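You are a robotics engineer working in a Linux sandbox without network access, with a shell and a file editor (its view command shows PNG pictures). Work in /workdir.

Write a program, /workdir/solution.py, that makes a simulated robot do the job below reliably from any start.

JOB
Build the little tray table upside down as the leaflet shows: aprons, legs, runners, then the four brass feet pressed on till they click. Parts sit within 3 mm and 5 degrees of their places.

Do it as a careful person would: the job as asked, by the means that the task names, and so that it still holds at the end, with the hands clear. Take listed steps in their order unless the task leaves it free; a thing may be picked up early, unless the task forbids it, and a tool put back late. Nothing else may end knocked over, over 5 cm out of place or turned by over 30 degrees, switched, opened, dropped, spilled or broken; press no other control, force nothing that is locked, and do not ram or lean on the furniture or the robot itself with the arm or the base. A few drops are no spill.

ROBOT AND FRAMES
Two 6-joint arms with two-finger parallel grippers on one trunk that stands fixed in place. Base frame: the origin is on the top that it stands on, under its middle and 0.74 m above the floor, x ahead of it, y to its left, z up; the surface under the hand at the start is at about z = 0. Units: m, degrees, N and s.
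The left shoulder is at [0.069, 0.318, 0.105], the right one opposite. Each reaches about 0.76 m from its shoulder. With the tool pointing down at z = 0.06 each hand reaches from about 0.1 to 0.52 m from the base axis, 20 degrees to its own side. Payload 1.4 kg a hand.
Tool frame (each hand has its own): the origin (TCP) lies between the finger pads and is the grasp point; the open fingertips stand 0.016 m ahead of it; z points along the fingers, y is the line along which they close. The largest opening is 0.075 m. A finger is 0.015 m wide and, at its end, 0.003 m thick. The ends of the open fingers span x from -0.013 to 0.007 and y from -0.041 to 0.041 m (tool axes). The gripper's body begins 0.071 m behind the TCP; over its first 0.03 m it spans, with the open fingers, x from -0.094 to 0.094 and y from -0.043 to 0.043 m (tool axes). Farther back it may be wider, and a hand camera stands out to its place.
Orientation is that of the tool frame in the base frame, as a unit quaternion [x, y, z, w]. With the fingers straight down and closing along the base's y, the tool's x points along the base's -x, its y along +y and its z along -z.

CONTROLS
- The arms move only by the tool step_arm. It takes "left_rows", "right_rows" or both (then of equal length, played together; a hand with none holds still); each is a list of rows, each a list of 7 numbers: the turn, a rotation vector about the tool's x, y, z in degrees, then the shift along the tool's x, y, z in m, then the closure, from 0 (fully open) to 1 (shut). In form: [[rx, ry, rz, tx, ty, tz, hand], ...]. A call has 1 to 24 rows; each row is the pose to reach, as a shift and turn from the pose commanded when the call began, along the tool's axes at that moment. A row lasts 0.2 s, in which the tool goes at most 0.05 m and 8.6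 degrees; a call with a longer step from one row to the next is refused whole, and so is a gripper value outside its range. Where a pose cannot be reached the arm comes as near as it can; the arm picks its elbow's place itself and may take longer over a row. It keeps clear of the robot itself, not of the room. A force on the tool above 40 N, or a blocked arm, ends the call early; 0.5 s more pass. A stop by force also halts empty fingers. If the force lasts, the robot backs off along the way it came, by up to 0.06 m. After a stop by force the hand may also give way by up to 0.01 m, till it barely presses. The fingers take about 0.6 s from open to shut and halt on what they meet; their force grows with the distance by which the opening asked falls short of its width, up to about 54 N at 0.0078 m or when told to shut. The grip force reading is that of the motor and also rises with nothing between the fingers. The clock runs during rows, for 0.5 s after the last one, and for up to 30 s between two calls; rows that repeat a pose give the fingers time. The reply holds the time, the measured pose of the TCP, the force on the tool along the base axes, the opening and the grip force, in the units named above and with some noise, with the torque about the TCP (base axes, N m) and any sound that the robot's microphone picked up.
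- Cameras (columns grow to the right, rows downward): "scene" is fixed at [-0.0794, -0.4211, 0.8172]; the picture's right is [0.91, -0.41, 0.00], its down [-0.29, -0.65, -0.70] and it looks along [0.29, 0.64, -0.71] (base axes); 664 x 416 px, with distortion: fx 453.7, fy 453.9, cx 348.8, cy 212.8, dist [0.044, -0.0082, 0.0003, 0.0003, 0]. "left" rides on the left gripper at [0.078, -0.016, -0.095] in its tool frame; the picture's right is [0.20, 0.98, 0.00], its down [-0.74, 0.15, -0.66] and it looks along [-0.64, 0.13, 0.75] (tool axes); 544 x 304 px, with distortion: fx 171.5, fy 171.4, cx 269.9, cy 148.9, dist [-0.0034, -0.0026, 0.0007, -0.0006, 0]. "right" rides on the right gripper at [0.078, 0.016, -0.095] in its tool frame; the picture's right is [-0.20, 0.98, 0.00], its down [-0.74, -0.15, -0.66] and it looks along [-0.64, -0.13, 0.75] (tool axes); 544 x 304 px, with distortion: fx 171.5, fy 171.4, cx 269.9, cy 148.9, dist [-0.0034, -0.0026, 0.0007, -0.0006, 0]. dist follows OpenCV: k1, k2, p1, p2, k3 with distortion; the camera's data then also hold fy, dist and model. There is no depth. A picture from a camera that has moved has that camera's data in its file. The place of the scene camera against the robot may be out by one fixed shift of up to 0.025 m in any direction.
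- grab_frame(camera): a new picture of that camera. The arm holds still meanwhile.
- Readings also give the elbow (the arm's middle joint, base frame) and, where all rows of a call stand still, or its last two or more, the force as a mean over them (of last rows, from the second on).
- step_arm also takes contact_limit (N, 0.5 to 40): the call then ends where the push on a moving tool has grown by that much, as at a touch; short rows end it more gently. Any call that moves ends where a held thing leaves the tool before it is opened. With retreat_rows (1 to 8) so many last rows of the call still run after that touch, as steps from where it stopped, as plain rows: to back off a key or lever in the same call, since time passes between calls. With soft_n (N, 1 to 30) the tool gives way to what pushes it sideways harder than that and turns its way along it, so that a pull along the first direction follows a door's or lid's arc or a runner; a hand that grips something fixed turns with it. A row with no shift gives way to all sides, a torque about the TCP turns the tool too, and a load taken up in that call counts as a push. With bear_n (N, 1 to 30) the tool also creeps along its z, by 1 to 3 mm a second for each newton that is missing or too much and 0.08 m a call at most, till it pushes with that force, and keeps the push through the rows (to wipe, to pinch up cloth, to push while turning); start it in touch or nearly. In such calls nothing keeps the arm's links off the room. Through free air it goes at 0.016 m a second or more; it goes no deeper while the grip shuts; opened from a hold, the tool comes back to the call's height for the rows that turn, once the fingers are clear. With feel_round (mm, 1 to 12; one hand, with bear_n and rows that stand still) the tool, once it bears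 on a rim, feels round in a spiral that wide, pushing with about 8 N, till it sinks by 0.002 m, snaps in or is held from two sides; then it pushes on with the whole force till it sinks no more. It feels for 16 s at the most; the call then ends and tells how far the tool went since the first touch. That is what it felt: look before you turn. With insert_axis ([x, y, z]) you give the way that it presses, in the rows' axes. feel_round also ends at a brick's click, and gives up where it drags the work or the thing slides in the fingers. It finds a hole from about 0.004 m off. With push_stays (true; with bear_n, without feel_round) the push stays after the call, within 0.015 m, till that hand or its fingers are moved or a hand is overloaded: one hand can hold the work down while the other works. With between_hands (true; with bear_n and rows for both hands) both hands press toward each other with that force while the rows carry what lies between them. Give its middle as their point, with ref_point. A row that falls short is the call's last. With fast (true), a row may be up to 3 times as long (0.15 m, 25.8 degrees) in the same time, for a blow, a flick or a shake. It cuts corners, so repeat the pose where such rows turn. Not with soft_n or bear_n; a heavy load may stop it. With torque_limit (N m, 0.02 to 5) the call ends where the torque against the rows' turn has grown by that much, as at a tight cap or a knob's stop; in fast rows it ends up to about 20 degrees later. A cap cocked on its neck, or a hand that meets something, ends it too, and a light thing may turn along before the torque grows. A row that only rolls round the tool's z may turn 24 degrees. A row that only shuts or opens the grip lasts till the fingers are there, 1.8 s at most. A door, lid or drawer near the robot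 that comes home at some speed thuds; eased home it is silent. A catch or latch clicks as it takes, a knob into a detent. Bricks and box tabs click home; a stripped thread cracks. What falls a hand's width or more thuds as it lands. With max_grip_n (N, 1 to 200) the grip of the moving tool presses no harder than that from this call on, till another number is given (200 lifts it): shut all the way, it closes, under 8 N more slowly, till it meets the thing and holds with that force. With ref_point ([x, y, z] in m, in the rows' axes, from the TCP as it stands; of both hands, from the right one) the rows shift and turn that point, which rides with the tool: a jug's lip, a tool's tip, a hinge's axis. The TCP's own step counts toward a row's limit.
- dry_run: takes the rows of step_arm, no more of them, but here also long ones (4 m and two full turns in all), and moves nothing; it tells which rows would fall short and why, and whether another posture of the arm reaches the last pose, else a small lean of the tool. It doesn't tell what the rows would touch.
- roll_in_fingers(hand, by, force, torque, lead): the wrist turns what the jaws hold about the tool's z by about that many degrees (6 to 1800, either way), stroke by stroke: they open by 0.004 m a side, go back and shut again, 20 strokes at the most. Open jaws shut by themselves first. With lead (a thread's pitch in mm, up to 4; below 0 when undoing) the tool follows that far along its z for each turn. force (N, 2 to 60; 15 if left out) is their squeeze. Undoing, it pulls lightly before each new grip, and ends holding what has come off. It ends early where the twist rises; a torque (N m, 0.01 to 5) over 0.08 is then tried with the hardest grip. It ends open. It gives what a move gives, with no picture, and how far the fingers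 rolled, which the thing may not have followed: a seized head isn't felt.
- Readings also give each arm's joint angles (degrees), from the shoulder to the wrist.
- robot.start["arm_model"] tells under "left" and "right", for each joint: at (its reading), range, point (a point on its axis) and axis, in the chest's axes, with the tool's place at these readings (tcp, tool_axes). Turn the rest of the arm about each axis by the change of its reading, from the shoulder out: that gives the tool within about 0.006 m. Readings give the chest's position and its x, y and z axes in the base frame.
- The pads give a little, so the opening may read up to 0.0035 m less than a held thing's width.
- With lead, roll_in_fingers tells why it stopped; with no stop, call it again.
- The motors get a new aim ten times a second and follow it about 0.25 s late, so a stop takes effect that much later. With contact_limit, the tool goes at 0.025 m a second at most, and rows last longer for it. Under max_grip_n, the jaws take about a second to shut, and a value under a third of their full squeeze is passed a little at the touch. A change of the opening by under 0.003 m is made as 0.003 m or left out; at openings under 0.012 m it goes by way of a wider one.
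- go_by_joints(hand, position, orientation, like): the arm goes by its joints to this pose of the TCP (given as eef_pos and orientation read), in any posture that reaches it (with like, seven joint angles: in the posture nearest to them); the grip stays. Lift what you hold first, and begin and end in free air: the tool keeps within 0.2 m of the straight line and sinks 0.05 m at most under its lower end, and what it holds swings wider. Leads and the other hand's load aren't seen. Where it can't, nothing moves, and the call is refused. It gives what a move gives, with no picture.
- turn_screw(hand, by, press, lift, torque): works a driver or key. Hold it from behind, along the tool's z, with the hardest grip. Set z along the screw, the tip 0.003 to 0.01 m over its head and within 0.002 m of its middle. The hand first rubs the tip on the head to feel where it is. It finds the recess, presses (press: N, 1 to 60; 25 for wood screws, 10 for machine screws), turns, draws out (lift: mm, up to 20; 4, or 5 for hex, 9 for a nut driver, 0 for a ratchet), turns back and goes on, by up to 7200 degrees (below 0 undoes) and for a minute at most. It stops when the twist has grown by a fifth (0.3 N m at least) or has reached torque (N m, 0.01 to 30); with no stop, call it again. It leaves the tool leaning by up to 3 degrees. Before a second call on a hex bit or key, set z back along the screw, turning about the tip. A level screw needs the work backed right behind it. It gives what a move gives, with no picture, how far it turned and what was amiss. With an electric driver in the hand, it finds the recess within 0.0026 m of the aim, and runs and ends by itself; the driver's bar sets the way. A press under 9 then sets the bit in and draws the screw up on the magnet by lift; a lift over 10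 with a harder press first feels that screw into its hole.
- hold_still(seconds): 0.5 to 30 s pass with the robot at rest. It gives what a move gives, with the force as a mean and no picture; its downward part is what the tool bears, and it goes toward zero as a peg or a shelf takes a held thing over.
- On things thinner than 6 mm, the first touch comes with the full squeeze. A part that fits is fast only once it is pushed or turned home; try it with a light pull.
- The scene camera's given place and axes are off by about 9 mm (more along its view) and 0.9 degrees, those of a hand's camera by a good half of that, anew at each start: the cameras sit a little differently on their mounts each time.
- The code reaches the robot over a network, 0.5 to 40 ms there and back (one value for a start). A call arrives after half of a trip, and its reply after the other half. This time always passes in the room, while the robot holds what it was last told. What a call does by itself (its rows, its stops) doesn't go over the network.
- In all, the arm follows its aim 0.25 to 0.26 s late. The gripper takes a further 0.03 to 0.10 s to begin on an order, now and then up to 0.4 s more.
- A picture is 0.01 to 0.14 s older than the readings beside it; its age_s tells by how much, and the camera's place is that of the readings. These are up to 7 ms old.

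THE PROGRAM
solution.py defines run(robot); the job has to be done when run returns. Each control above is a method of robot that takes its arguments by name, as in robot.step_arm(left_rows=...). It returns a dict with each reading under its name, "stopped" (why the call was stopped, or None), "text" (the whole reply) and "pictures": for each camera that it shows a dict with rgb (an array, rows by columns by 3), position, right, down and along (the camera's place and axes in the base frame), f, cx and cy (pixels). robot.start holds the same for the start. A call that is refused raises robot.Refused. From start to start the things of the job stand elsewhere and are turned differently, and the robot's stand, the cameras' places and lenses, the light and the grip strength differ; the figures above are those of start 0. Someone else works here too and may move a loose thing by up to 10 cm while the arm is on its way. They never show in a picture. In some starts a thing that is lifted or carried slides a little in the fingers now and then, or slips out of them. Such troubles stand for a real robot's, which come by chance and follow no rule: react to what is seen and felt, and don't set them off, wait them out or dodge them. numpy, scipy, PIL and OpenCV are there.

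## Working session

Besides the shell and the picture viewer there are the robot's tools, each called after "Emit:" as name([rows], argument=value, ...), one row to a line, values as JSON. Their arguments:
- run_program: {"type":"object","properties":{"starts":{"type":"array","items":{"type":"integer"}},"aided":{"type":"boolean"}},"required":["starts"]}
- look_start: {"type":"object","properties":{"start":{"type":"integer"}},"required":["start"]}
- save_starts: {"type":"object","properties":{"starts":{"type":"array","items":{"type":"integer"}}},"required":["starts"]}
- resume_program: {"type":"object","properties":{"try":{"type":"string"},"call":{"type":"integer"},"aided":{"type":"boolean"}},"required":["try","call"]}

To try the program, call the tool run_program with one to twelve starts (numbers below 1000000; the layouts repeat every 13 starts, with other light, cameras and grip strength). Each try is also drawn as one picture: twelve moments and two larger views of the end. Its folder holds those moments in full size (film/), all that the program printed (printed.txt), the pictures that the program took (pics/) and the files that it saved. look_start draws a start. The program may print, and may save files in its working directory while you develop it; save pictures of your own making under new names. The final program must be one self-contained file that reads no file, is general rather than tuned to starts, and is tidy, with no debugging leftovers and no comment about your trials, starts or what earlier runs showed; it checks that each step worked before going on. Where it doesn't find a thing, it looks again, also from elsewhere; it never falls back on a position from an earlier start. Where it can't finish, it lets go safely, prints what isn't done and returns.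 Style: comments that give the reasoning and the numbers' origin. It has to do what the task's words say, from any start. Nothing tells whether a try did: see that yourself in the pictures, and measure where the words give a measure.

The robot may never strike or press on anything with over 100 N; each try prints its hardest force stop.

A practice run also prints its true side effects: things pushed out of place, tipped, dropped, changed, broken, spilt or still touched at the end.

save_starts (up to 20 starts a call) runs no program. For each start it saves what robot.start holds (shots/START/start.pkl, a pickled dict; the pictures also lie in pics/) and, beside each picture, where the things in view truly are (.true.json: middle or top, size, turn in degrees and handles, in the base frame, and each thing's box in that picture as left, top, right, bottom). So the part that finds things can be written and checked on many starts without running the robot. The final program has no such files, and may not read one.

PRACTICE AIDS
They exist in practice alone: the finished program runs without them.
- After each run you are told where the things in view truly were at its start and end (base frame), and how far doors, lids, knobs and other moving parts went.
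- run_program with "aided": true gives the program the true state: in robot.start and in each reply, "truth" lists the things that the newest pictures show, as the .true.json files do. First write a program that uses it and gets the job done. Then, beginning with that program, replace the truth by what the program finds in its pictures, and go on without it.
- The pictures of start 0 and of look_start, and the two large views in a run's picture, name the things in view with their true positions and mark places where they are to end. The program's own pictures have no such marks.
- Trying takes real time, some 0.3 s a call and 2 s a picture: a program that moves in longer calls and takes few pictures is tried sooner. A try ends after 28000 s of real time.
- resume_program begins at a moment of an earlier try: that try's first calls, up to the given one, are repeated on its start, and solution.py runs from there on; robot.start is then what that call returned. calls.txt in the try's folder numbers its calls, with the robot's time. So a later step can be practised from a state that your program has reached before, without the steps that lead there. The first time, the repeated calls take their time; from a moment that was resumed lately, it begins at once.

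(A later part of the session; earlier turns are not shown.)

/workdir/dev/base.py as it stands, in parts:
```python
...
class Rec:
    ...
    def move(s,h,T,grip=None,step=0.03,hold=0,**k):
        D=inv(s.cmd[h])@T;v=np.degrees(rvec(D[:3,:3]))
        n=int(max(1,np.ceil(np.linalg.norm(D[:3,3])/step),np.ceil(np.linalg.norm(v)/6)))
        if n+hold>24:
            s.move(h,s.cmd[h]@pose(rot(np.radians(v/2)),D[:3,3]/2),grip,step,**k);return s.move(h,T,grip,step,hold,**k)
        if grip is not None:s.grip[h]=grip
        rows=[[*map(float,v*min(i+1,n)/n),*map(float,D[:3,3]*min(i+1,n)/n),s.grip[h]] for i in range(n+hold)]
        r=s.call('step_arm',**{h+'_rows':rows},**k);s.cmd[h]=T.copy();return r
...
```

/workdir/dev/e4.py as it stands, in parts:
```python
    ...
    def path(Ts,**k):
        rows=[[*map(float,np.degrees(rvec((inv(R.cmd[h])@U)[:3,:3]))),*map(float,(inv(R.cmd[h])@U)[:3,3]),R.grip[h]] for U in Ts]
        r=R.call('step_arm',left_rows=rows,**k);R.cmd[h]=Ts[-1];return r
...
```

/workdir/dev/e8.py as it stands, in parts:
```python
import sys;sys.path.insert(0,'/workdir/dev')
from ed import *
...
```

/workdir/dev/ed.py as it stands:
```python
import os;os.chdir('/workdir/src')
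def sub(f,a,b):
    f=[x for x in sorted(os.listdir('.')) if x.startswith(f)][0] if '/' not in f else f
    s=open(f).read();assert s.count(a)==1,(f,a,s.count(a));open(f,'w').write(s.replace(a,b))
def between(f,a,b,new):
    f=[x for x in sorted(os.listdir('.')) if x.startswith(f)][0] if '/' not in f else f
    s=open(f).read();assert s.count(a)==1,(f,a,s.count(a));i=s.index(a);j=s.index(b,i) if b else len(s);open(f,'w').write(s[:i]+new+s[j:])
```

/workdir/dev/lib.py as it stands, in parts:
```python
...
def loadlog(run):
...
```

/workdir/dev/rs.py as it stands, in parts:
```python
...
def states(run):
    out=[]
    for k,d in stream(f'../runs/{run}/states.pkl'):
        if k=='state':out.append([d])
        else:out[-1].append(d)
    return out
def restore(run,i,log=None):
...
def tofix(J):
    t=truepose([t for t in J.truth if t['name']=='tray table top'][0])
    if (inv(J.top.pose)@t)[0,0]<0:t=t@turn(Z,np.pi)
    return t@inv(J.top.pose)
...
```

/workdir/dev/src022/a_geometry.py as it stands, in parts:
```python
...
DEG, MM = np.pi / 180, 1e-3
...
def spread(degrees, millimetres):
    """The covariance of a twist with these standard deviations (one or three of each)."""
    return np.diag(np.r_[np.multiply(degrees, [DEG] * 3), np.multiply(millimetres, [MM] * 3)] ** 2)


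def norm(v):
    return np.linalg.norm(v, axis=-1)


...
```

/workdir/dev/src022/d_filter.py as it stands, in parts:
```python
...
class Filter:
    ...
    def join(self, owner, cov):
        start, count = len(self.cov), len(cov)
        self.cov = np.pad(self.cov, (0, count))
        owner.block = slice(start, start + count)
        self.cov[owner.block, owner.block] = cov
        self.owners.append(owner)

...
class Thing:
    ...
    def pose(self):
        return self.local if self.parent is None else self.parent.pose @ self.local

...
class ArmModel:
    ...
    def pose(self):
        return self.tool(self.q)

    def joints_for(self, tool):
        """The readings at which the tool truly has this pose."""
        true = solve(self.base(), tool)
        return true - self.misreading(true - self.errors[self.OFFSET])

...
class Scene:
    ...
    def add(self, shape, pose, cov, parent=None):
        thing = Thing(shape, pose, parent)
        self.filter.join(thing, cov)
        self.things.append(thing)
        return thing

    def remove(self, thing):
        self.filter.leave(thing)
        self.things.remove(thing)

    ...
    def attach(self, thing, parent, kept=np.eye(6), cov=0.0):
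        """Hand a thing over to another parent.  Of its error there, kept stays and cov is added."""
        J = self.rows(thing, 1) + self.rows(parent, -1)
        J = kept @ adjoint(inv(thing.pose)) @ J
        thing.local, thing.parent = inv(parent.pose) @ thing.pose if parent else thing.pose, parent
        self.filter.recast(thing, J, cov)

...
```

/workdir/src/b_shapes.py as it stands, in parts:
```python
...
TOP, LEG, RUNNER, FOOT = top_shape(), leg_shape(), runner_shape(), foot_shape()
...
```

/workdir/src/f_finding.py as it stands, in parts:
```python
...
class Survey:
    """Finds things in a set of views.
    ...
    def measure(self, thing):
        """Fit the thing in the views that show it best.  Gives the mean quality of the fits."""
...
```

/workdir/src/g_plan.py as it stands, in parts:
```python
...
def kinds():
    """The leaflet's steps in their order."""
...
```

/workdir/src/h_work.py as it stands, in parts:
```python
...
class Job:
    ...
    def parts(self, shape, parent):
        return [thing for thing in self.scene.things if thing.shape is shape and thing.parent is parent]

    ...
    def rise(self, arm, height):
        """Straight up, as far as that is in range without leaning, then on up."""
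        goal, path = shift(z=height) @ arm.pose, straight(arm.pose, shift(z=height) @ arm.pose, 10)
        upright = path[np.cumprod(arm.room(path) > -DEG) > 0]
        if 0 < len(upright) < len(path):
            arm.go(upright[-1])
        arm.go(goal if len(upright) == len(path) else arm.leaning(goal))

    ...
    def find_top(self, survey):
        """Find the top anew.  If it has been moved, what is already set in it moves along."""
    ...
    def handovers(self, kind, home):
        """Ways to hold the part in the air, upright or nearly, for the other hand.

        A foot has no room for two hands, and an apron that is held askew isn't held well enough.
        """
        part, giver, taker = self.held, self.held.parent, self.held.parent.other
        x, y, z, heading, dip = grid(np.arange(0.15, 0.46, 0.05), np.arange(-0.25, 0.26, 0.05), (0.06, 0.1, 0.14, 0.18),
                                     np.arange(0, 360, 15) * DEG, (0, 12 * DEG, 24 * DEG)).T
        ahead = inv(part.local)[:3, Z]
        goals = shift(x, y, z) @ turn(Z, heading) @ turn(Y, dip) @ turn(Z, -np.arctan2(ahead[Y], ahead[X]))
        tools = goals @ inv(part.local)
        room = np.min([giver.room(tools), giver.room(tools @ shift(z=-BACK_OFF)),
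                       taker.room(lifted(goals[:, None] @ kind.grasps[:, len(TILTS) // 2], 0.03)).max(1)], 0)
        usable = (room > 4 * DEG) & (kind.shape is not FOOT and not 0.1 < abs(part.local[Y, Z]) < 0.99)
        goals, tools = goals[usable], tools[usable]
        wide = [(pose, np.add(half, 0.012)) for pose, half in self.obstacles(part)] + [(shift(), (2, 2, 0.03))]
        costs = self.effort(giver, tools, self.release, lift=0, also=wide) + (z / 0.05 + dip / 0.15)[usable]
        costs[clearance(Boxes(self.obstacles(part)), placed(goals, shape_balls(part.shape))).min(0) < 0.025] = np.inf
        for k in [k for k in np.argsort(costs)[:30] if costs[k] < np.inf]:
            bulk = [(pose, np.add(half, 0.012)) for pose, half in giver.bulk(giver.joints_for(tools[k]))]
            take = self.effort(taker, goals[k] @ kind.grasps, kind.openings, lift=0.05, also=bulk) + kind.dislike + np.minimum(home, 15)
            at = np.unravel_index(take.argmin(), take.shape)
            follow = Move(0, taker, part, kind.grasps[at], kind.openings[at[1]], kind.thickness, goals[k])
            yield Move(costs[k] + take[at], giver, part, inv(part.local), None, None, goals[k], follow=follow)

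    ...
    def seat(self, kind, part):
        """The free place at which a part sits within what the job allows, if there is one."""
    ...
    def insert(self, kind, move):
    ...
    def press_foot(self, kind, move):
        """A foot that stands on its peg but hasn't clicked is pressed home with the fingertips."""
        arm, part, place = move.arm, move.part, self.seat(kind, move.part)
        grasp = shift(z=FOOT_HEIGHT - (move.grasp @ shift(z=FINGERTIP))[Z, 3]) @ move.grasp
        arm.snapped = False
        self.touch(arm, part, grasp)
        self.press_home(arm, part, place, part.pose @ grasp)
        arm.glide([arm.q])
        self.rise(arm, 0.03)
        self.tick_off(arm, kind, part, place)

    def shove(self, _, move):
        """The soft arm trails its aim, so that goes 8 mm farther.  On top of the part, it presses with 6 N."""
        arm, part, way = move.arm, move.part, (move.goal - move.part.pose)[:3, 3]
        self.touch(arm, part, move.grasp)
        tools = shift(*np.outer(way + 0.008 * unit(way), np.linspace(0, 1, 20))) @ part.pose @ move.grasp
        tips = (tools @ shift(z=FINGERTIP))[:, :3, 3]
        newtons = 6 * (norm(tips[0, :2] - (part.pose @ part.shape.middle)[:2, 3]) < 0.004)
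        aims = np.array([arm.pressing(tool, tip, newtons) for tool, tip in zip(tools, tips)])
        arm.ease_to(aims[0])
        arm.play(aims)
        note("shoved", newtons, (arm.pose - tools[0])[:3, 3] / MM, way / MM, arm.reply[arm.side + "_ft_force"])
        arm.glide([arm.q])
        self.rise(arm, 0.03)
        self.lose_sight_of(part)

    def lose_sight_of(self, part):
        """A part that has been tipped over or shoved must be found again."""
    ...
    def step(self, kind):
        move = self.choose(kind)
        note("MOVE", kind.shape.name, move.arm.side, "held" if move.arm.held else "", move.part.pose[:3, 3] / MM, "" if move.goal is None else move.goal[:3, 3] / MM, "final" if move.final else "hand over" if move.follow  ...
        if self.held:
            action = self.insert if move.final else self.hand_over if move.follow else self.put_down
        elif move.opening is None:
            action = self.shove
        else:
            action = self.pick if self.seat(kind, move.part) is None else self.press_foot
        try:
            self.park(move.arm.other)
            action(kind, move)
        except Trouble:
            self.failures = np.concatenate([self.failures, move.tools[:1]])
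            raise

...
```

```bash
cd /workdir; cat src/f_finding.py
```

```text
# -------------------------------------------------------------------------------- finding things

def silhouette(view, boxes):
    """The pixels that these boxes (base frame) cover in a view."""
    covered, into, nearest = np.zeros_like(view.open), inv(view.arm.camera(view.q)[0]), 0.02
    for pose, half in boxes:
        corners = carry(into @ pose, grid((1, -1), (1, -1), (1, -1)) * half)
        ahead, behind = corners[corners[:, 2] > nearest], corners[corners[:, 2] <= nearest, None]
        cuts = behind + (ahead - behind) * (nearest - behind[..., 2:]) / (ahead - behind)[..., 2:]
        if len(ahead):
            pixels = view.project(np.vstack([ahead, *cuts]))
            cv2.fillConvexPoly(covered, cv2.convexHull((pixels * 16).astype(np.int32)), 1, shift=4)
    return covered > 0


def bench_colour(views):
    """The median colour of the work area in these views, most of which is bare bench and trays."""
    points, colours = grid(np.arange(0.08, 0.46, 0.01), np.arange(-0.55, 0.55, 0.01), (0,)), []
    for view in views:
        seen = carry(inv(view.arm.camera(view.q)[0]), points)
        pixels = view.project(seen)
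        colours.append(view.colours(pixels[None])[0, view.shows(pixels) & (seen[:, 2] > 0.03)])
    return np.median(chroma(np.vstack(colours)), 0)


# The top's face, then its grooves and pockets, each with 3 mm to spare: x, y, half length, half width.
TOP_PATCHES = ([(0, 0, 0.125, 0.09)] + [(x, y, 0.015, 0.015) for x, y in grid((LEG_X, -LEG_X), (LEG_Y, -LEG_Y))]
               + [patch for s in (1, -1) for patch in ((0, s * LEG_Y, 0.104, 0.008), (s * SHORT_APRON_X, 0, 0.008, 0.062))])


def evidence(view, things, shape, lying=False):
    """How much each pixel speaks for a shape, and which pixels count.

    Those don't that these things of the same tint cover, or the leaflet with its drawings, or the basket.
    But on the smooth part of the top, a leg that lies there shows by its roughness.
    """
    tint, counted = np.float32(view.tints[..., shape.tint]), view.open > 0
    for thing in [thing for thing in things if thing.shape.tint in (shape.tint, PAPER, BAMBOO)]:
        covered = silhouette(view, thing.boxes())
        if thing.shape is TOP and lying:
            patches = [(thing.pose @ shift(x, y, TOP_HEIGHT), (*half, 0)) for x, y, *half in TOP_PATCHES]
            tint[covered] = view.roughness[covered]
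            covered &= ~silhouette(view, patches[:1]) | silhouette(view, patches[1:])
        counted &= ~covered
    return tint, counted


def tint_cover(view, thing, others=()):
    """The sum of the evidence over the thing's silhouette, and the number of those pixels."""
    tint, counted = evidence(view, others, thing.shape, thing.fallen)
    inside = silhouette(view, thing.boxes()) & counted
    return np.array([tint[inside].sum(), inside.sum()])


class Search:
    """How a shape is looked for: the heights of the layers, its turns, and the doubt left about its pose."""

    def __init__(self, heights, yaws, degrees, millimetres, least_share=0.35):
        self.heights, self.yaws = heights, np.array(yaws) * DEG
        self.cov, self.least_share = spread(degrees, millimetres), least_share


# All stands on the bench or in a tray, but a runner may lie askew on a tray's rim.
# Brass mirrors its surroundings, so only a small share of a foot shows its tint.
HALF_TURN = range(0, 180, 4)
SEARCHES = {
    TOP: Search((0.018,), HALF_TURN, (0, 0, 4), (12, 12, 0.1)),
    LEAFLET: Search((0.005,), range(-130, -49, 4), (0, 0, 3), (12, 12, 0.1), 0.1),
    BASKET: Search((0.02,), range(0, 90, 10), 1, 1),
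    LEG_TRAY: Search((0.013,), range(-135, -44, 2), (0, 0, 0.7), (2, 2, 0.5), 0.1),
    APRON_TRAY: Search((0.013,), range(-135, -44, 2), (0, 0, 0.7), (2, 2, 0.5), 0.1),
    LONG_APRON: Search((0.022,), HALF_TURN, (0.3, 0.3, 2), (7, 5, 1)),
    SHORT_APRON: Search((0.022,), HALF_TURN, (0.3, 0.3, 3), (7, 5, 1)),
    RUNNER: Search((0.018,), HALF_TURN, (12, 3, 2), (6, 5, 7)),
    LEG: Search((0.03, 0.06, 0.09), (0,), (0.3, 0.3, 12), (7, 7, 1)),
    FOOT: Search((0.012,), (0,), (0.5, 0.5, 0), (5, 5, 1), 0.08)}
KNOWN_TURN = spread((0.3, 0.3, 1.2), (4, 4, 2.5))


def ways_to_lie(turns):
    """These turns of a long part, also sloping and shifted along it, and how far such a start may be off."""
    along, slope = grid((0, -0.02, 0.02), np.array([0, -25, 25, -55, 55]) * DEG).T
    return ((turn(Y, slope) @ shift(along))[:, None] @ turns).reshape(-1, 4, 4), spread((15, 10, 4), (8, 6, 8))


# Fallen parts: the half length and half width of what shows from above, and the ways in which they may lie.
APRON_WAYS = ways_to_lie(turn(X, np.array([45, 90, 135, -45, -90, -135]) * DEG))
QUARTERS = turn(X, np.array([-45, 0, 45, 90]) * DEG)
FALLS = {LONG_APRON: ((0.1, 0.014), *APRON_WAYS), SHORT_APRON: ((0.058, 0.014), *APRON_WAYS),
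         RUNNER: ((0.088, 0.01), *ways_to_lie(QUARTERS)),
         LEG: ((0.055, 0.011), *ways_to_lie(np.vstack([QUARTERS @ turn(Y, way * DEG) for way in (90, -90)]))),
         FOOT: ((0.008, 0.008), [np.eye(4), turn(X, np.pi), *turn(Z, np.arange(0, 360, 30) * DEG) @ turn(Y, np.pi / 2)],
                spread((0.7, 0.7, 15), 5))}
FALL_HEIGHTS = (0.011, 0.026, 0.05, 0.125)      # the middle of a part on the bench, the top, the aprons, the legs


class Trial:
    """A guess at a thing, fitted to a survey's views, but not yet believed."""

    def __init__(self, survey, shape, pose, cov=None, hinted=False):
        self.shape, self.hinted, self.cov = shape, hinted, SEARCHES[shape].cov if cov is None else cov
        with survey.scene.tentatively():
            thing = survey.scene.add(shape, pose, self.cov)
            self.quality = survey.measure(thing) if len(shape.sharp) else 1.0
            self.pose = thing.pose

    def score(self, survey):
        """Tint over root area is a matched filter: greatest for the true shape, whatever the contrast."""
        tint, area = survey.cover(Thing(self.shape, self.pose))
        self.share = tint / area
        if tint < SEARCHES[self.shape].least_share * area or not (self.hinted or survey.vacant(self.shape, self.pose)):
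            return 0.0
        return (1.2 if self.hinted else 1) * self.quality * tint / np.sqrt(area)


def clearness(trial):
    return trial.quality


class Survey:
    """Finds things in a set of views.

    The views are laid over each other as seen from above; what stands at the height of such a layer
    is sharp in it.  The likely spots are then tried by fitting the shape in the nearest views.
    """

    CELL = 2 * MM
    POINTS = (grid(range(320), range(-460, 460), (0,)) * CELL).reshape(320, -1, 3).astype(np.float32)

    def __init__(self, scene, views):
        self.scene, self.views = scene, views

    def layer(self, height, shape, lying=False):
        """The mean over the views of the evidence for a shape, near and steep views counting most."""
        total, weights = 0.0, 0.02
        for view in self.views:
            camera = view.arm.camera(view.q)[0]
            seen = carry((inv(camera) @ shift(z=height)).astype(np.float32), self.POINTS)
            pixels = view.project(seen).astype(np.float32)
            weight = view.shows(pixels) * (seen[..., 2] > 0.03) * (camera[Z, 3] - height) * 0.09 / norm(seen) ** 3
            picture = np.multiply(*evidence(view, self.scene.things, shape, lying))
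            total = total + weight * cv2.remap(picture, pixels, None, cv2.INTER_LINEAR)
            weights = weights + weight
        return (total / weights).astype(np.float32)

    def cover(self, thing):
        others = [other for other in self.scene.things if other is not thing]
        return sum(tint_cover(view, thing, others) for view in self.views) + (0, 20)

    def answers(self, layer, boxes, yaws):
        """For each cell, at the best of the yaws: how much fuller the layer is under the boxes than round them."""
        half = (np.abs(boxes.into[:, None, :3, 3]) + boxes.half).max((0, 1))[:2]
        margin = 0.012 + 0.1 * half[Y]
        side = np.arange(-(cells := int((norm(half) + margin) / self.CELL)), cells + 1) * self.CELL
        best, best_yaws = np.zeros_like(layer), np.zeros_like(layer)
        for yaw in yaws:
            beyond = np.abs(carry(boxes.into @ turn(Z, -yaw), grid(side, side, (0,)))) - boxes.half
            beyond = np.maximum(beyond[..., X], beyond[..., Y]).min(0).reshape(len(side), -1)
            inside, around = beyond <= 0, (beyond > 0.3 * margin) & (beyond < margin)
            answer = cv2.filter2D(layer, -1, inside / inside.sum() - around / around.sum(), borderType=cv2.BORDER_CONSTANT)
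            best_yaws[answer > best], best = yaw, np.maximum(answer, best)
        return best, best_yaws, half + margin

    def summits(self, shape, best, yaws, half):
        """The poses with the best answers, no two within the same footprint."""
        if shape.tint in PART_TINTS:        # parts are within an arm's reach
            best *= np.min([norm(self.POINTS - arm.base()[:3, 3]) for arm in self.scene.arms], 0) < 0.58
        while best.max() > 0.2 * SEARCHES[shape].least_share:
            at = np.unravel_index(best.argmax(), best.shape)
            pose = shift(*self.POINTS[at]) @ turn(Z, yaws[at])
            best[(np.abs(carry(inv(pose), self.POINTS))[..., :2] < half).all(-1)] = 0
            yield pose, at

    def likely(self, shape, count):
        """The poses at which an upright shape is most filled with its tint, and the ground round it least."""
        search, boxes = SEARCHES[shape], Boxes(shape.boxes if shape.tint == RIM else shape.boxes[:1])
        layer, poses = np.min([self.layer(height, shape) for height in search.heights], 0), []
        for pose, _ in self.summits(shape, *self.answers(layer, boxes, search.yaws)):
            if shape.tint in PART_TINTS and shape is not TOP:
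                pose[Z, 3] = self.scene.ground(pose) + 0.006 * (shape is RUNNER)
            if self.vacant(shape, pose, 0.002):
                poses.append(pose)
            if len(poses) == count:
                break
        return poses

    def likely_fallen(self, shape, tried):
        """The likeliest middle of a fallen part that hasn't been tried, if any.  High ones lie on the work."""
        top, = [thing for thing in self.scene.things if thing.shape is TOP]
        beside = Boxes(top.boxes()).distance(self.POINTS)[0]
        boxes, yaws = Boxes([(shift(), (*FALLS[shape][0], 0))]), SEARCHES[RUNNER].yaws
        best, yaws, half = zip(*(self.answers(self.layer(height, shape, True), boxes, yaws) for height in FALL_HEIGHTS))
        best = np.multiply(best, [beside > 0.002, beside < 1, beside < 0.04, beside < 0.04])
        level = best.argmax(0)
        for pose, at in self.summits(shape, best.max(0), np.choose(level, yaws), half[0]):
            if all(norm((pose - other)[:2, 3]) > 0.02 for other in tried):
                return shift(z=FALL_HEIGHTS[level[at]]) @ pose
        return None

    def vacant(self, shape, pose, depth=0.0):
        """Whether the shape's core could stand there, at most so deep in a known thing other than a tray.

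        A tenth of it may lie deeper, for an end can reach into an apron's scallop or a leg's slot.
        """
        boxes = Boxes([box for thing in self.scene.things if thing.shape.tint != RIM for box in thing.boxes()])
        gaps = boxes.distance(carry(pose, shape_balls(shape)[:, :3])).min(0, initial=1)
        return np.mean(gaps < -depth) < 0.1

    def outline(self, view, thing):
        return Outline(view, thing.looks, self.scene.expect(view, thing)[0], self.scene.hiders(view, thing))

    def best_views(self, thing, count):
        def sight(view):
            return len(self.outline(view, thing)) / (norm(self.scene.expect(view, thing)[0][:3, 3]) + 0.1) ** 2

        return sorted(self.views, key=sight, reverse=True)[:count]

    def measure(self, thing):
        """Fit the thing in the views that show it best.  Gives the mean quality of the fits."""
        # The top is large and sharp: it is what the arms' errors are learned from.
        count, quality = (10, 0.6) if thing.shape is TOP else (4, 0.25)
        fits = []
        for view in self.best_views(thing, count):
            self.scene.begin(view)
            fits.append(self.scene.observe(view, thing, quality=quality))
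        return np.average([fit.quality * fit.good for fit in fits], weights=[fit.points + 1 for fit in fits])

    def fallen_trial(self, shape, spot):
        """A fallen part may rest on anything.  One view would leave that open, so five are searched at once."""
        (_, ways, doubt), rng, starts = FALLS[shape], np.random.default_rng(0), []
        views = self.best_views(Thing(shape, spot @ ways[0] @ inv(shape.middle)), 5)
        for way in ways:
            thing, into = Thing(shape, spot @ way @ inv(shape.middle)), adjoint(shape.middle @ inv(way))
            cov = into @ doubt @ into.T
            for share in (1, 0.3, 0.1, 0):
                outlines = [outline for view in views if len(outline := self.outline(view, thing))]
                if outlines and share:
                    thing.correct(search(outlines, np.zeros(6), share * cov, rng))
            if outlines:
                support = np.concatenate([outline.nearest_edges(1)[1] for outline in outlines])
                starts.append((support.sum() / np.sqrt(len(support)), thing.pose, 0.05 * cov))
        trials = [Trial(self, shape, pose, cov) for _, pose, cov in sorted(starts, key=lambda start: -start[0])[:8]]
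        note("fallen", shape.name, spot[:3, 3] / MM, " ".join("%.0f/%.2f" % (t.score(self), t.quality) for t in trials))
        scores = [trial.score(self) for trial in trials]
        # Seen from near, even a foot scores about 15; the floor beyond the bench's edge gives up to 6.
        return [self.right_way_up(trials[np.argmax(scores)])] if max(scores, default=0) > 7 else []

    def right_way_up(self, trial):
        """A runner is the same either way up.  A foot's ends are told apart by its hole."""
        other = trial.pose @ trial.shape.turned_over
        if (trial.shape is RUNNER and other[Z, Z] > 0
                or trial.shape is FOOT and self.hollowness(other) > self.hollowness(trial.pose)):
            trial.pose = other
        return trial

    def hollowness(self, pose):
        """Above zero if there seems to be a hole in the underside of a foot with this pose.

        Seen at a slant, the hole is darker than the face round it by 0.4 to 2 in log grey; the closed end is even.
        """
        circles = carry(turn(Z, np.arange(16) * np.pi / 8), np.array([(0.007, 0, 0), (0.003, 0, 0)]))
        foot, total = Thing(FOOT, pose), 0.0
        for view in self.views:
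            T = self.scene.expect(view, foot)[0]
            seen, facing = carry(T, circles), unit(T[:3, 3]) @ T[:3, Z]
            if 0.3 < facing < 0.95 and 0.03 < T[Z, 3] and view.shows(view.project(seen)).all() \
                    and not self.scene.hiders(view, foot).hide(np.zeros(3), seen[:, 0], 0).any():
                face, hole = np.median(chroma(view.colours(view.project(seen)))[..., 2], 0)
                total += np.clip(face - hole - 0.2, -0.3, 0.5) / norm(T[:3, 3]) ** 3
                note("hole", face - hole, facing, norm(T[:3, 3]))
        return total

    def best_trial(self, shape, pose):
        trial = Trial(self, shape, pose)
        if shape is LEG:        # first the turn of the square block, then which way its slot runs
            trial = max(trial, *(Trial(self, shape, pose @ turn(Z, yaw * DEG)) for yaw in (30, 60)), key=clearness)
            trial = max(trial, Trial(self, shape, trial.pose @ turn(Z, np.pi / 2)), key=clearness)
        return trial

    def accept(self, shape, pose, cov):
        thing = self.scene.add(shape, pose, cov)
        if shape.tint in (*PART_TINTS, RIM):
            self.measure(thing)
        return thing

    def find(self, wanted, hints=(), look_closely=None):
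        """Add so many things of each shape to the scene, the clearest first.  The hints are tried too.

        Each thing found takes its pixels out of the search, which lets fainter ones stand out in the next round.
        With look_closely, which gives more views of a spot, parts that the hints miss may also have fallen.
        """
        wanted, found, tried = dict(wanted), [], {shape: [] for shape in wanted}
        trials = [Trial(self, hint.shape, hint.pose, KNOWN_TURN, hinted=True) for hint in hints if wanted.get(hint.shape)]
        for lap, least_quality in enumerate((0.48, 0.48, 0.42, 0.36, 0.3) if look_closely else (0.48, 0.3)):
            for shape in [shape for shape, count in wanted.items() if count]:
                if look_closely and lap and (spot := self.likely_fallen(shape, tried[shape])) is not None:
                    tried[shape].append(spot)
                    self.views += look_closely(spot)
                    trials += self.fallen_trial(shape, spot)
                # Other parts than legs look much the same upright and fallen, so both must be tried at once.
                if not look_closely or shape is LEG or lap and shape is not FOOT:
                    trials += [self.best_trial(shape, pose) for pose in self.likely(shape, 2 * wanted[shape] + 1)]
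            while True:
                scores = {trial: trial.score(self) for trial in trials
                          if wanted[trial.shape] and trial.quality > least_quality}
                best = max(scores, key=scores.get, default=None)
                if not scores.get(best):
                    break
                note("found", best.shape.name, best.pose[:3, 3] / MM, best.pose[Z, :3] * 10, best.quality, best.share, scores[best], best.hinted)
                found.append(self.accept(best.shape, best.pose, best.cov))
                wanted[best.shape] -= 1
        return found

    def square_up(self, legs):
        """Legs in a row straddle the rail, so their slots run along the row."""
        for count in range(len(legs), 2, -1):
            for row in itertools.combinations(legs, count):
                spots = np.array([leg.pose[:2, 3] for leg in row])
                _, (_, across), ((x, y), _) = np.linalg.svd(spots - spots.mean(0), full_matrices=False)
                if across < 0.005:
                    for leg in row:
                        self.scene.remove(leg)
                        self.accept(LEG, shift(*leg.pose[:3, 3]) @ turn(Z, np.arctan2(y, x)), KNOWN_TURN)
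                    return
```

```bash
cd /workdir; cat src/d_filter.py; W=200 dev/S 025_start73 2>/dev/null | head -5; cd dev; W=200 ./S 025_start73 | cut -c1-200 | head -120
```

```text
# ---------------------------------------------------------------------------------- the filter

class Filter:
    """One Kalman filter over everything.  Each owner keeps its own mean and a block of the covariance."""

    def __init__(self):
        self.cov, self.owners = np.zeros((0, 0)), []

    def join(self, owner, cov):
        start, count = len(self.cov), len(cov)
        self.cov = np.pad(self.cov, (0, count))
        owner.block = slice(start, start + count)
        self.cov[owner.block, owner.block] = cov
        self.owners.append(owner)

    def leave(self, owner):
        start, count = owner.block.start, owner.block.stop - owner.block.start
        self.cov = np.delete(np.delete(self.cov, owner.block, 0), owner.block, 1)
        self.owners.remove(owner)
        for other in self.owners:
            if other.block.start > start:
                other.block = slice(other.block.start - count, other.block.stop - count)

    def recast(self, owner, J, cov):
        """The owner's error becomes J times the present state, and a new part of this covariance."""
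        self.cov[owner.block] = J @ self.cov
        self.cov[:, owner.block] = self.cov @ J.T
        self.loosen(owner, cov)

    def loosen(self, owner, cov):
        self.cov[owner.block, owner.block] += cov

    def rows(self, *blocks):
        """A Jacobian over the whole state from (owner, its columns) pairs."""
        J = np.zeros((6, len(self.cov)))
        for owner, columns in blocks:
            J[:, owner.block] += columns
        return J

    def update(self, J, expected_cov, change, information):
        """Take in a fit that moved by change from a prior of expected_cov and added this information."""
        gain = self.cov @ J.T
        step = gain @ np.linalg.solve(expected_cov, change)
        self.cov -= gain @ np.linalg.solve(np.eye(6) + information @ expected_cov, information) @ gain.T
        self.cov = (self.cov + self.cov.T) / 2
        for owner in self.owners:
            owner.correct(step[owner.block])


class Thing:
    """Something with a pose: on the bench (no parent), set in the top, or in a hand."""

    def __init__(self, shape, pose, parent=None):
        self.shape, self.local, self.parent = shape, pose, parent

    def correct(self, step):
        self.local = self.local @ delta(step)

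    @property
    def pose(self):
        return self.local if self.parent is None else self.parent.pose @ self.local

    @property
    def fallen(self):
        return self.pose[Z, Z] < np.cos(25 * DEG)

    @property
    def looks(self):
        return FALLEN_LEG if self.shape is LEG and self.fallen else self.shape

    def own(self, cov):
        """A covariance along the base's axes, along the thing's own."""
        into = np.kron(np.eye(2), self.pose[:3, :3].T)
        return into @ cov @ into.T

    def boxes(self, frame=np.eye(4)):
        pose = frame @ self.pose
        return [(pose @ centre, half) for centre, half in self.shape.boxes]


class ArmModel:
    """Where an arm truly is, given its readings.

    Its errors are: offsets of the joints, the stand of its base, the camera's seat on the gripper,
    bending under its weight, and play in the gears, which changes with every move.  Their likely
    sizes were measured on this kind of arm, with its camera against things of known place.
    """

    OFFSET, STAND, SEAT, BEND, PLAY = (slice(6 * k, 6 * k + 6) for k in range(5))
    PLAY_SIZE = np.array([0.11, 0.03, 0.03, 0.04, 0.05, 0.09]) * DEG

    def __init__(self, side, nominal_mount):
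        self.side, self.nominal_mount, self.bench_colour = side, nominal_mount, None
        self.errors = np.zeros(30)
        self.errors[self.STAND][Y] = -0.85 * DEG
        self.errors[self.BEND] = np.array([0, 0.03, 0.05, 0.65, 0.9, 0]) * DEG      # for each N m
        self.q = self.seen_at = np.zeros(6)

    def prior(self):
        return np.diag(np.r_[(np.array([0.6, 0.6, 0.6, 2.5, 1.7, 2.2]) * DEG) ** 2,
                             np.diag(spread(0.35, (11, 3.5, 2.5))), np.diag(spread(0.4, 4.5)),
                             (np.array([0, 0.05, 0.05, 0.3, 0.4, 0]) * DEG) ** 2, self.PLAY_SIZE ** 2])

    def correct(self, step):
        self.errors = self.errors + step

    def base(self):
        return arm_base(self.side) @ delta(self.errors[self.STAND])

    def mount(self):
        return delta(self.errors[self.SEAT]) @ self.nominal_mount

    def misreading(self, q):
        """True joint angles less the read ones."""
        torques = weight_torques(chain(arm_base(self.side), q))
        return self.errors[self.OFFSET] + self.errors[self.BEND] * torques + self.errors[self.PLAY]

    def tool(self, q):
        return chain(self.base(), q + self.misreading(q))[-1]

    @property
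    def pose(self):
        return self.tool(self.q)

    def joints_for(self, tool):
        """The readings at which the tool truly has this pose."""
        true = solve(self.base(), tool)
        return true - self.misreading(true - self.errors[self.OFFSET])

    def camera(self, q):
        """The camera's pose and the twists (base frame) that the arm's errors give it."""
        frames = chain(self.base(), q + self.misreading(q))
        joints = joint_twists(frames)
        columns = np.hstack([joints, adjoint(self.base()), adjoint(frames[-1]),
                             joints * weight_torques(frames), joints])
        return frames[-1] @ self.mount(), columns


class Scene:
    """The arms and the things, and how a picture corrects them."""

    # No picture is trusted beyond this: lenses and models have errors of their own.
    FLOOR = spread(0.03, 0.05)

    def __init__(self, arms):
        self.filter, self.arms, self.things = Filter(), arms, []
        for arm in arms:
            self.filter.join(arm, arm.prior())

    def add(self, shape, pose, cov, parent=None):
        thing = Thing(shape, pose, parent)
        self.filter.join(thing, cov)
        self.things.append(thing)
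        return thing

    def remove(self, thing):
        self.filter.leave(thing)
        self.things.remove(thing)

    @contextlib.contextmanager
    def tentatively(self):
        """Whatever is added or believed in here is forgotten afterward."""
        items = [self, self.filter, *self.filter.owners]
        saved = [{name: copy.copy(value) for name, value in vars(item).items()
                  if isinstance(value, (list, np.ndarray))} for item in items]
        yield
        for item, state in zip(items, saved):
            vars(item).update(state)

    def attach(self, thing, parent, kept=np.eye(6), cov=0.0):
        """Hand a thing over to another parent.  Of its error there, kept stays and cov is added."""
        J = self.rows(thing, 1) + self.rows(parent, -1)
        J = kept @ adjoint(inv(thing.pose)) @ J
        thing.local, thing.parent = inv(parent.pose) @ thing.pose if parent else thing.pose, parent
        self.filter.recast(thing, J, cov)

    def rows(self, owner, sign):
        """The twist (base frame) that the filter's errors give to a thing or to an arm's tool."""
        if owner is None:
            return self.filter.rows()
        if isinstance(owner, Thing):
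            return self.filter.rows((owner, sign * adjoint(owner.pose))) + self.rows(owner.parent, sign)
        columns = owner.camera(owner.q)[1]
        columns[:, owner.SEAT] = 0
        return self.filter.rows((owner, sign * columns))

    def begin(self, view):
        """Before a new view: the play is partly forgotten, the more so the farther the arm has moved."""
        arm, cov = view.arm, self.filter.cov
        kept = 0.8 * np.exp(-np.abs(view.q - arm.seen_at).max() / (10 * DEG))
        play = np.arange(arm.block.start, arm.block.stop)[arm.PLAY]
        cov[play] *= kept
        cov[:, play] *= kept
        cov[play, play] += (1 - kept ** 2) * arm.PLAY_SIZE ** 2
        arm.errors[arm.PLAY] *= kept
        arm.seen_at = view.q

    def expect(self, view, thing):
        """The thing's pose in the camera's frame and its Jacobian over the filter's state."""
        arm = view.arm
        blocks = [(thing, np.eye(6))] if thing in self.things else []
        if thing.parent is arm:
            columns = np.zeros((6, len(arm.errors)))
            columns[:, arm.SEAT] = -adjoint(inv(thing.local))
            return inv(arm.mount()) @ thing.local, self.filter.rows(*blocks, (arm, columns))
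        camera, columns = arm.camera(view.q)
        into = adjoint(inv(thing.pose))
        return inv(camera) @ thing.pose, self.filter.rows(*blocks, (arm, -into @ columns)) + into @ self.rows(thing.parent, 1)

    def ground(self, poses):
        """The height at which things would stand there: on the bench, in a tray or on the top."""
        heights = np.zeros(poses.shape[:-2])
        for thing in self.things:
            if thing.shape.deck:
                within = (np.abs((inv(thing.pose) @ poses)[..., :2, 3]) < thing.shape.deck[:2]).all(-1)
                heights = np.maximum(heights, within * thing.shape.deck[Z])
        return heights

    def hiders(self, view, thing):
        into = inv(view.arm.camera(view.q)[0])
        return Boxes([box for other in self.things if other is not thing for box in other.boxes(into)])

    def fit(self, view, thing, extra=0.0):
        """Fit without believing it yet; extra is the covariance of a move that the thing may have made."""
        expected, J = self.expect(view, thing)
        cov = J @ self.filter.cov @ J.T + self.FLOOR + extra
        fit = Fit(view, thing.looks, expected, cov, self.hiders(view, thing))
        fit.thing, fit.rows, fit.cov, fit.extra = thing, J, cov, extra
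        return fit

    def believe(self, fit):
        if np.any(fit.extra):
            self.filter.loosen(fit.thing, fit.extra)
        self.filter.update(fit.rows, fit.cov, fit.change, fit.information)

    def observe(self, view, thing, move=None, quality=0.4, only_moves=False):
        """Fit the thing and believe the fit if it is good.  A move is assumed only if it fits clearly better."""
        fit = still = self.fit(view, thing)
        if move is not None and fit.merit < 0.85:
            moved = self.fit(view, thing, move)
            if moved.merit > fit.merit + 0.1:
                fit = moved
        fit.good = fit.quality >= quality and fit.surprise < 6
        if fit.good and not (only_moves and fit is still):
            self.believe(fit)
        return fit
  82  152.4 found runner [ 160.92 -120.86   12.25] [-1.16 -1.64  9.8 ] 0.49 0.48 35.46 False
  82  152.4 TRUTH foot runner [0.173, -0.123, 0.018] 10 err [-2.  2.  0.] tilt 12 
  82  152.4 MOVE long apron left  [347.95 -64.97   5.86] [  0. -66.  11.] final 1.37 [  7.85   0.   179.83 -43.39  -0.   -28.96] 16.0
 108  225.8 MOVE long apron left  [393.41 -65.28   5.52] [ 0. 66. 11.] final 1.92 [ 15.69   0.   179.32 -44.78  -0.   -29.3 ] 16.0
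 133  264.6 MOVE short apron left  [281.48 -66.79   4.75] [-108.    0.   11.] final 4.02 [  7.85   0.   179.83  -1.39  -0.   -28.96] 16.0
 156  302.0 MOVE short apron left  [302.99 -64.37   4.85] [108.   0.  11.] final 3.6 [  7.85   0.   179.83  -1.39  -0.   -28.96] 16.0
 184  346.1 MOVE leg left  [357.94 445.01   4.94] [ 82. -66.  11.] final 0.21 [  0.65   4.97 -14.99  -0.     0.   -73.5 ] 30.0
 210  393.5 MOVE leg left  [361.13 514.86   4.73] [-82.  66.  11.] final 0.32 [  0.65   4.97 -14.99  -0.     0.   -73.5 ] 30.0
 223  421.2  !! step_arm thud None
 223  421.2 DROPPED leg 28 37 [352.44 272.25 146.19]
 224  422.4 SETBACK slipped (injected)
 298  585.1 TRUTH brass foot [0.226, 0.444, 0.012] 0 err [-226. -444.  -12.] tilt 0 MISSED
 298  585.1 TRUTH brass foot [0.321, 0.445, 0.012] 0 err [-321. -445.  -12.] tilt 0 MISSED
 298  585.1 TRUTH brass foot [0.41, 0.465, 0.012] 0 err [-410. -465.  -12.] tilt 0 MISSED
 298  585.1 TRUTH brass foot [0.261, 0.649, 0.012] 0 err [-261. -649.  -12.] tilt 0 MISSED
 298  585.1 TRUTH forked leg [0.359, 0.319, 0.071] 16 err [-0. 15. -1.] tilt 0 MISSED
 298  585.1 TRUTH forked leg [0.168, 0.362, 0.011] 92 err [191. -28.  59.] tilt 0 MISSED
 298  585.1 TRUTH foot runner [0.173, -0.123, 0.018] 10 err [-173.  123.  -18.] tilt 0 MISSED
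 298  585.1 TRUTH foot runner [0.327, 0.592, 0.011] 0 err [-327. -592.  -11.] tilt 0 MISSED
 298  585.1 SETBACK the left arm stopped short (out of reach)
 382  771.1 fallen leg [156. 360.  11.] 60/0.52 60/0.52 60/0.52 61/0.53 42/0.36 42/0.36 42/0.36 42/0.37
 382  771.1 found leg [117.01 320.88  11.65] [-10.    -0.05  -0.26] 0.53 0.78 60.77 False
 393  819.7 fallen runner [316. 590.  11.] 72/0.70 72/0.70 72/0.70 71/0.70 72/0.70 71/0.69 72/0.70 72/0.70
 393  819.7 found runner [ 162.36 -121.92   11.9 ] [-1.16 -1.28  9.85] 0.5 0.44 33.76 False
 403  865.9 fallen foot [216. 444.  11.] 29/0.81 22/0.60 18/0.48 15/0.40 13/0.37 20/0.54 19/0.52 13/0.34
 414  901.7 fallen foot [310. 444.  11.] 34/0.81 26/0.62 16/0.37 18/0.42 21/0.48 15/0.35 18/0.42 20/0.46
 424  939.2 fallen foot [254. 648.  11.] 26/0.77 20/0.59 13/0.38 16/0.49 13/0.39 16/0.48 16/0.46 14/0.43
 436  987.6 fallen foot [400. 464.  11.] 25/0.80 19/0.60 15/0.45 16/0.50 13/0.39 14/0.42 16/0.49 13/0.40
 436  987.6 TRUTH forked leg [0.359, 0.319, 0.071] 16 err [-0. 15. -1.] tilt 0 MISSED
 436  987.6 TRUTH forked leg [0.168, 0.362, 0.011] 92 err [ 1.  1. -1.] tilt 92 
 437  987.6 MOVE leg left  [117.14 321.18  11.66]   35.45 [  0.   -60.    -0.    12.99  -0.   -27.5 ] 34.0
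 449 1026.6 MOVE leg left held [117.4  320.55  50.52] [ 71.09 170.76  13.84]  47.43 [  0.26 -60.01  -0.26  13.65   0.19 -26.85] 0.0
 453 1043.3 put [ 0.21 -0.16  0.15 -6.35 -0.64 -0.47]
 454 1047.4 put [-0.1779 -0.089  -0.1838  0.1781 -0.4048 -0.0341]
 540 1229.5 fallen leg [ 98. 122.  11.] 62/0.54 63/0.54 63/0.54 63/0.55 36/0.32 36/0.32 37/0.33 37/0.33
 540 1229.5 found leg [ 69.8  170.28  12.09] [ 9.99 -0.11 -0.3 ] 0.55 0.77 62.72 False
 540 1229.5 TRUTH forked leg [0.359, 0.319, 0.071] 16 err [-0. 15. -1.] tilt 0 MISSED
 540 1229.5 TRUTH forked leg [0.111, 0.119, 0.011] 92 err [-2.  1. -1.] tilt 92 
 540 1229.5 MOVE leg right  [ 69.76 170.28  12.1 ]   16.32 [  0.    55.     0.    -9.01   0.   -79.81] 30.0
 556 1292.5 MOVE leg right held [ 69.4  168.42  45.93] [100.03  80.06   0.01]  12.08 [  0.17  54.88  -0.19  -9.16   0.02 -79.23] 0.0
 560 1309.1 put [ 0.51 -0.6  -0.13  1.7   1.51  5.33]
 561 1313.2 put [-0.21  0.3  -0.05 -1.18 -0.53 -2.56]
 564 1317.5 MOVE leg left  [98.74 80.2  -2.55] [-82. -66.  11.] final 0.6 [  0.   10.    0.   -0.    0.  -73.5] 30.0
 592 1371.5 MOVE leg left  [363.28 585.29   5.49] [-82.  66.  11.] final 0.75 [ -14.38   -1.89 -164.42   -0.      0.    -73.5 ] 30.0
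 618 1417.9 MOVE leg left  [366.18 655.32   5.1 ] [82. 66. 11.] final 1.34 [  3.93  14.65 -29.83  -0.     0.   -73.5 ] 30.0
 644 1465.8 MOVE runner left  [317.7  591.91   4.26] [ 82.   0. 107.] final 0.8 [  0.    -5.     0.    17.39   0.   -18.46] 36.0
 656 1487.1 DROPPED runner 11 20 [344.44 361.55 221.31]
 657 1488.2 SETBACK slipped (injected)
 738 1667.5 fallen runner [ 160. -122.   11.] 70/0.63 67/0.60 67/0.60 67/0.60 67/0.60 67/0.60 69/0.62 67/0.60
 738 1667.5 found runner [ 161.78 -122.69   12.35] [-1.23 -1.41  9.82] 0.63 0.53 69.55 False
 738 1667.5 found runner [398.19 329.42   6.58] [ 0.73 -0.1   9.97] 0.65 0.55 39.2 False
 738 1667.5 TRUTH forked leg [0.359, 0.319, 0.07] 16 err [-0. 15.  0.] tilt 0 MISSED
 738 1667.5 MOVE runner left  [ 161.65 -122.84   12.41] [-82.   0. 107.] final 3.51 [  0.   0. 180. -16.  -0. -18.] 36.0
 766 1747.2 MOVE runner left  [398.32 329.48   6.68] [ 82.   0. 107.] final 11.64 [  0.   -20.     0.    60.47   0.   -19.09] 36.0
 792 1803.4 MOVE foot left  [251.55 648.82   5.81] [-82.  66. 119.] final 1.29 [  4.58  -3.52 104.92  -0.36   1.35 -18.96] 30.0
 823 1856.4 SETBACK a foot isn't seated
 906 2037.1 fallen leg [ 488. -676.   26.] 0/0.00 3/0.07 4/0.10 0/0.06 0/0.09 0/0.04 0/0.00 0/0.06
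 916 2083.2 fallen leg [  14. -866.   11.] 0/0.00 0/0.08 0/0.00 0/0.00 0/0.08 0/0.00 0/0.00 0/0.00
 927 2131.9 fallen leg [ 538. -568.   11.] 4/0.06 5/0.07 11/0.16 7/0.07 5/0.08 21/0.28 11/0.16 6/0.09
 939 2184.6 fallen leg [370. 264.  26.] 0/0.12 0/0.27 0/0.20 7/0.18 6/0.14 0/0.15 7/0.16 0/0.27
 950 2232.0 fallen foot [310. 444.  11.] 19/0.78 14/0.59 11/0.44 12/0.49 13/0.54 12/0.47 11/0.43 12/0.46
 950 2232.0 TRUTH forked leg [0.366, 0.282, 0.047] 92 err [-7. 52. 23.] tilt 0 MISSED
 950 2232.0 TRUTH forked leg [0.372, 0.171, 0.07] 7 err [-7. -1. -1.] tilt 0 MISSED
 950 2232.0 TRUTH forked leg [0.237, 0.329, 0.07] 11 err [-10.   0.  -1.] tilt 0 MISSED
 950 2232.0 TRUTH foot runner [0.312, 0.168, 0.115] 0 err [-13.  -0.  -3.] tilt 1 MISSED
 950 2232.0 TRUTH foot runner [0.308, 0.335, 0.093] 18 err [-15.  -3.  21.] tilt 1 MISSED
 950 2232.0 MOVE foot left  [220.34 165.86 120.74] [-82. -66. 119.] final 2.2 [ 10.47  -6.04 119.64  -1.39   2.41 -19.3 ] 30.0
 962 2265.8 SETBACK a foot isn't seated
1046 2458.7 fallen leg [ 484. -682.   26.] 0/0.03 0/0.07 0/0.09 0/0.00 0/0.14 0/0.05 3/0.07 0/0.00
1057 2507.1 fallen leg [ 542. -600.   11.] 22/0.25 6/0.10 7/0.11 4/0.07 5/0.07 4/0.06 5/0.09 6/0.10
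1068 2556.1 fallen leg [ 584. -542.   11.] 0/0.10 0/0.06 0/0.09 0/0.00 0/0.00 0/0.00 0/0.00 0/0.09
1079 2604.8 fallen leg [ 572. -570.   11.] 0/0.00 0/0.00 0/0.00 0/0.00 0/0.00 0/0.00 0/0.00 0/0.00
1079 2604.8 TRUTH forked leg [0.366, 0.282, 0.047] 92 err [-7. 52. 23.] tilt 0 MISSED
1079 2604.8 TRUTH forked leg [0.372, 0.17, 0.07] 7 err [-7.  0. -1.] tilt 0 MISSED
1079 2604.8 TRUTH forked leg [0.241, 0.166, 0.07] 7 err [-7. -1. -1.] tilt 0 MISSED
1079 2604.8 TRUTH forked leg [0.237, 0.329, 0.07] 11 err [-10.   0.  -1.] tilt 0 MISSED
1079 2604.8 TRUTH foot runner [0.312, 0.168, 0.115] 1 err [-13.  -0.  -3.] tilt 1 MISSED
1079 2604.8 TRUTH foot runner [0.308, 0.338, 0.093] 19 err [-15.  -6.  21.] tilt 1 MISSED
1079 2604.8 GIVEN UP
```

```bash
cd /workdir/dev; cat > e.tmp <<'EOF'
import sys;sys.path.insert(0,'/workdir/dev')
from ed import *
sub('h','''            bulk = [(pose, np.add(half, 0.012)) for pose, half in giver.bulk(giver.joints_for(tools[k]))]
''','''            # The taker goes by sight of the part, so the giver's fingers need less margin than its body.
            bulk = [(pose, np.add(half, min(0.4 * half[X], 0.012))) for pose, half in giver.bulk(giver.joints_for(tools[k]))]
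''')
sub('h','''        self.rise(arm, 0.03)
        self.lose_sight_of(part)

    def lose_sight_of(self, part):
        """A part that has been tipped over or shoved must be found again."""
        self.scene.remove(part)
''','''        self.rise(arm, 0.03)
        self.lose_sight_of(move)

    def distrust(self, move):
        self.failures = np.concatenate([self.failures, move.tools[:1]])

    def lose_sight_of(self, move):
        """A part that has been tipped over or shoved must be found again, and shouldn't go round in circles."""
        self.scene.remove(move.part)
        self.distrust(move)
''')
sub('h','''            self.lose_sight_of(part)

    def let_go''','''            self.lose_sight_of(move)

    def let_go''')
sub('h','''            self.failures = np.concatenate([self.failures, move.tools[:1]])
            raise''','''            self.distrust(move)
            raise''')
EOF
python3 e.tmp; cat > t.py <<'EOF'
from rs import *
import glob,time
for a in sys.argv[1:]:
    run=a.split(':')[0]
    try:S=states(run)
    except Exception as e:continue
    log=None
    for i,st in enumerate(S):
        if ':' in a and str(i) not in a.split(':')[1].split(','):continue
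        if not any(n=='leg' and p is not None and p>=2 for n,P,p in st[0]['things']) or len(st)<2:continue
        if sum(n=='runner' and p is not None and p>=2 for n,P,p in st[0]['things'])==2:continue
        log=log or loadlog(run)
        J=restore(run,i,log);t=time.time()
        if J.held:continue
        sv=Survey(J.scene,J.views)
        for th in [t for t in J.scene.things if t.parent is None and t is not J.top]:J.scene.remove(th)
        J.find_top(sv);F=tofix(J);out=[]
        for leg in J.parts(LEG,J.top):
            c=(F@leg.pose@LEG.middle)[:3,3];tr=min([t for t in J.truth if t['name']=='forked leg'],key=lambda t:norm(c-t['centre']))
            J.scene.attach(leg,None,cov=spread((8,8,0),0));q=sv.measure(leg)
            c=(F@leg.pose@LEG.middle)[:3,3]
            out.append('%s true %d est %.1f q%.2f e%.1f'%('' if J.seat(J.kinds[2],leg) is not None else 'LOOSE',tr['tilt'],np.arccos(min(1,leg.pose[2,2]))/DEG,q,norm(c-tr['centre'])*1e3))
        print(run,i,' |'.join(out),'%.0fs'%(time.time()-t),flush=True)
EOF
(timeout 280 python3 t.py 025_start73 025_start70:1,2 025_start71 025_start72 > o1.tmp 2>&1 &  timeout 280 python3 t.py 025_start74 025_start75 $(cd ../runs; ls -d 022_* 021_*) > o2.tmp 2>&1; wait); cat o1.tmp o2.tmp
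```

```text
025_start73 1 LOOSE true 16 est 15.9 q0.53 e2.6 5s
025_start73 2 LOOSE true 16 est 8.2 q0.08 e11.7 5s
025_start73 3 LOOSE true 16 est 15.6 q0.28 e1.9 4s
025_start73 4  true 16 est 7.6 q0.07 e12.2 | true 0 est 0.4 q0.40 e1.0 | true 0 est 0.1 q0.61 e1.2 | true 0 est 0.2 q0.44 e1.0 6s
025_start70 1  true 0 est 0.2 q0.58 e0.9 5s
025_start70 2  true 0 est 0.2 q0.65 e0.9 6s
025_start71 2  true 0 est 5.1 q0.10 e7.4 | true 0 est 0.3 q0.45 e1.1 | true 0 est 0.1 q0.20 e1.3 | true 0 est 0.3 q0.44 e0.8 6s
025_start72 1  true 0 est 0.1 q0.56 e0.9 | true 0 est 0.1 q0.32 e0.5 | true 0 est 0.5 q0.54 e0.8 6s
025_start72 3  true 0 est 0.2 q0.64 e0.6 | true 0 est 0.6 q0.33 e0.8 | true 0 est 0.9 q0.47 e0.7 | true 0 est 0.4 q0.56 e1.1 6s
025_start72 4  true 0 est 0.2 q0.51 e0.5 | true 0 est 0.2 q0.41 e0.7 | true 0 est 0.3 q0.49 e0.6 | true 0 est 3.9 q0.39 e3.3 6s
025_start74 2  true 0 est 0.1 q0.59 e0.7 | true 0 est 0.2 q0.61 e0.8 5s
025_start74 3  true 0 est 0.2 q0.54 e0.3 | true 0 est 0.5 q0.57 e0.3 | true 0 est 0.2 q0.66 e0.4 | true 0 est 0.1 q0.60 e0.5 6s
025_start75 1  true 0 est 0.3 q0.54 e0.2 4s
025_start75 2  true 0 est 0.2 q0.57 e0.7 | true 0 est 0.2 q0.35 e0.8 5s
025_start75 3  true 0 est 0.2 q0.62 e0.9 | true 0 est 0.3 q0.46 e0.8 | true 0 est 0.3 q0.64 e0.6 | true 0 est 0.1 q0.60 e1.0 6s
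025_start75 4  true 0 est 0.4 q0.60 e0.6 | true 0 est 0.8 q0.55 e0.9 | true 0 est 0.3 q0.53 e1.0 | true 0 est 0.2 q0.65 e0.7 6s
021_start57 1  true 0 est 0.4 q0.57 e0.6 | true 0 est 0.5 q0.39 e0.7 | true 0 est 0.4 q0.46 e0.7 | true 0 est 0.7 q0.49 e0.7 6s
022_start62 2  true 0 est 0.3 q0.52 e0.3 4s
022_start62 3  true 0 est 0.1 q0.70 e0.6 | true 0 est 0.2 q0.54 e0.7 | true 0 est 0.3 q0.49 e0.9 | true 0 est 0.4 q0.60 e0.9 6s
022_start62 4  true 0 est 0.1 q0.66 e0.4 | true 0 est 4.3 q0.37 e4.8 | true 0 est 0.2 q0.53 e0.9 | true 0 est 0.5 q0.61 e0.9 6s
022_start62 5  true 0 est 0.0 q0.66 e0.5 | true 0 est 3.7 q0.36 e3.2 | true 0 est 0.2 q0.50 e0.8 | true 0 est 0.6 q0.57 e1.0 5s
022_start65 1  true 0 est 0.0 q0.61 e0.9 | true 0 est 0.1 q0.58 e0.5 5s
022_start65 2  true 0 est 0.3 q0.50 e0.8 | true 0 est 0.3 q0.60 e0.6 6s
022_start66 1  true 0 est 0.3 q0.51 e1.2 | true 0 est 0.4 q0.37 e0.7 5s
```

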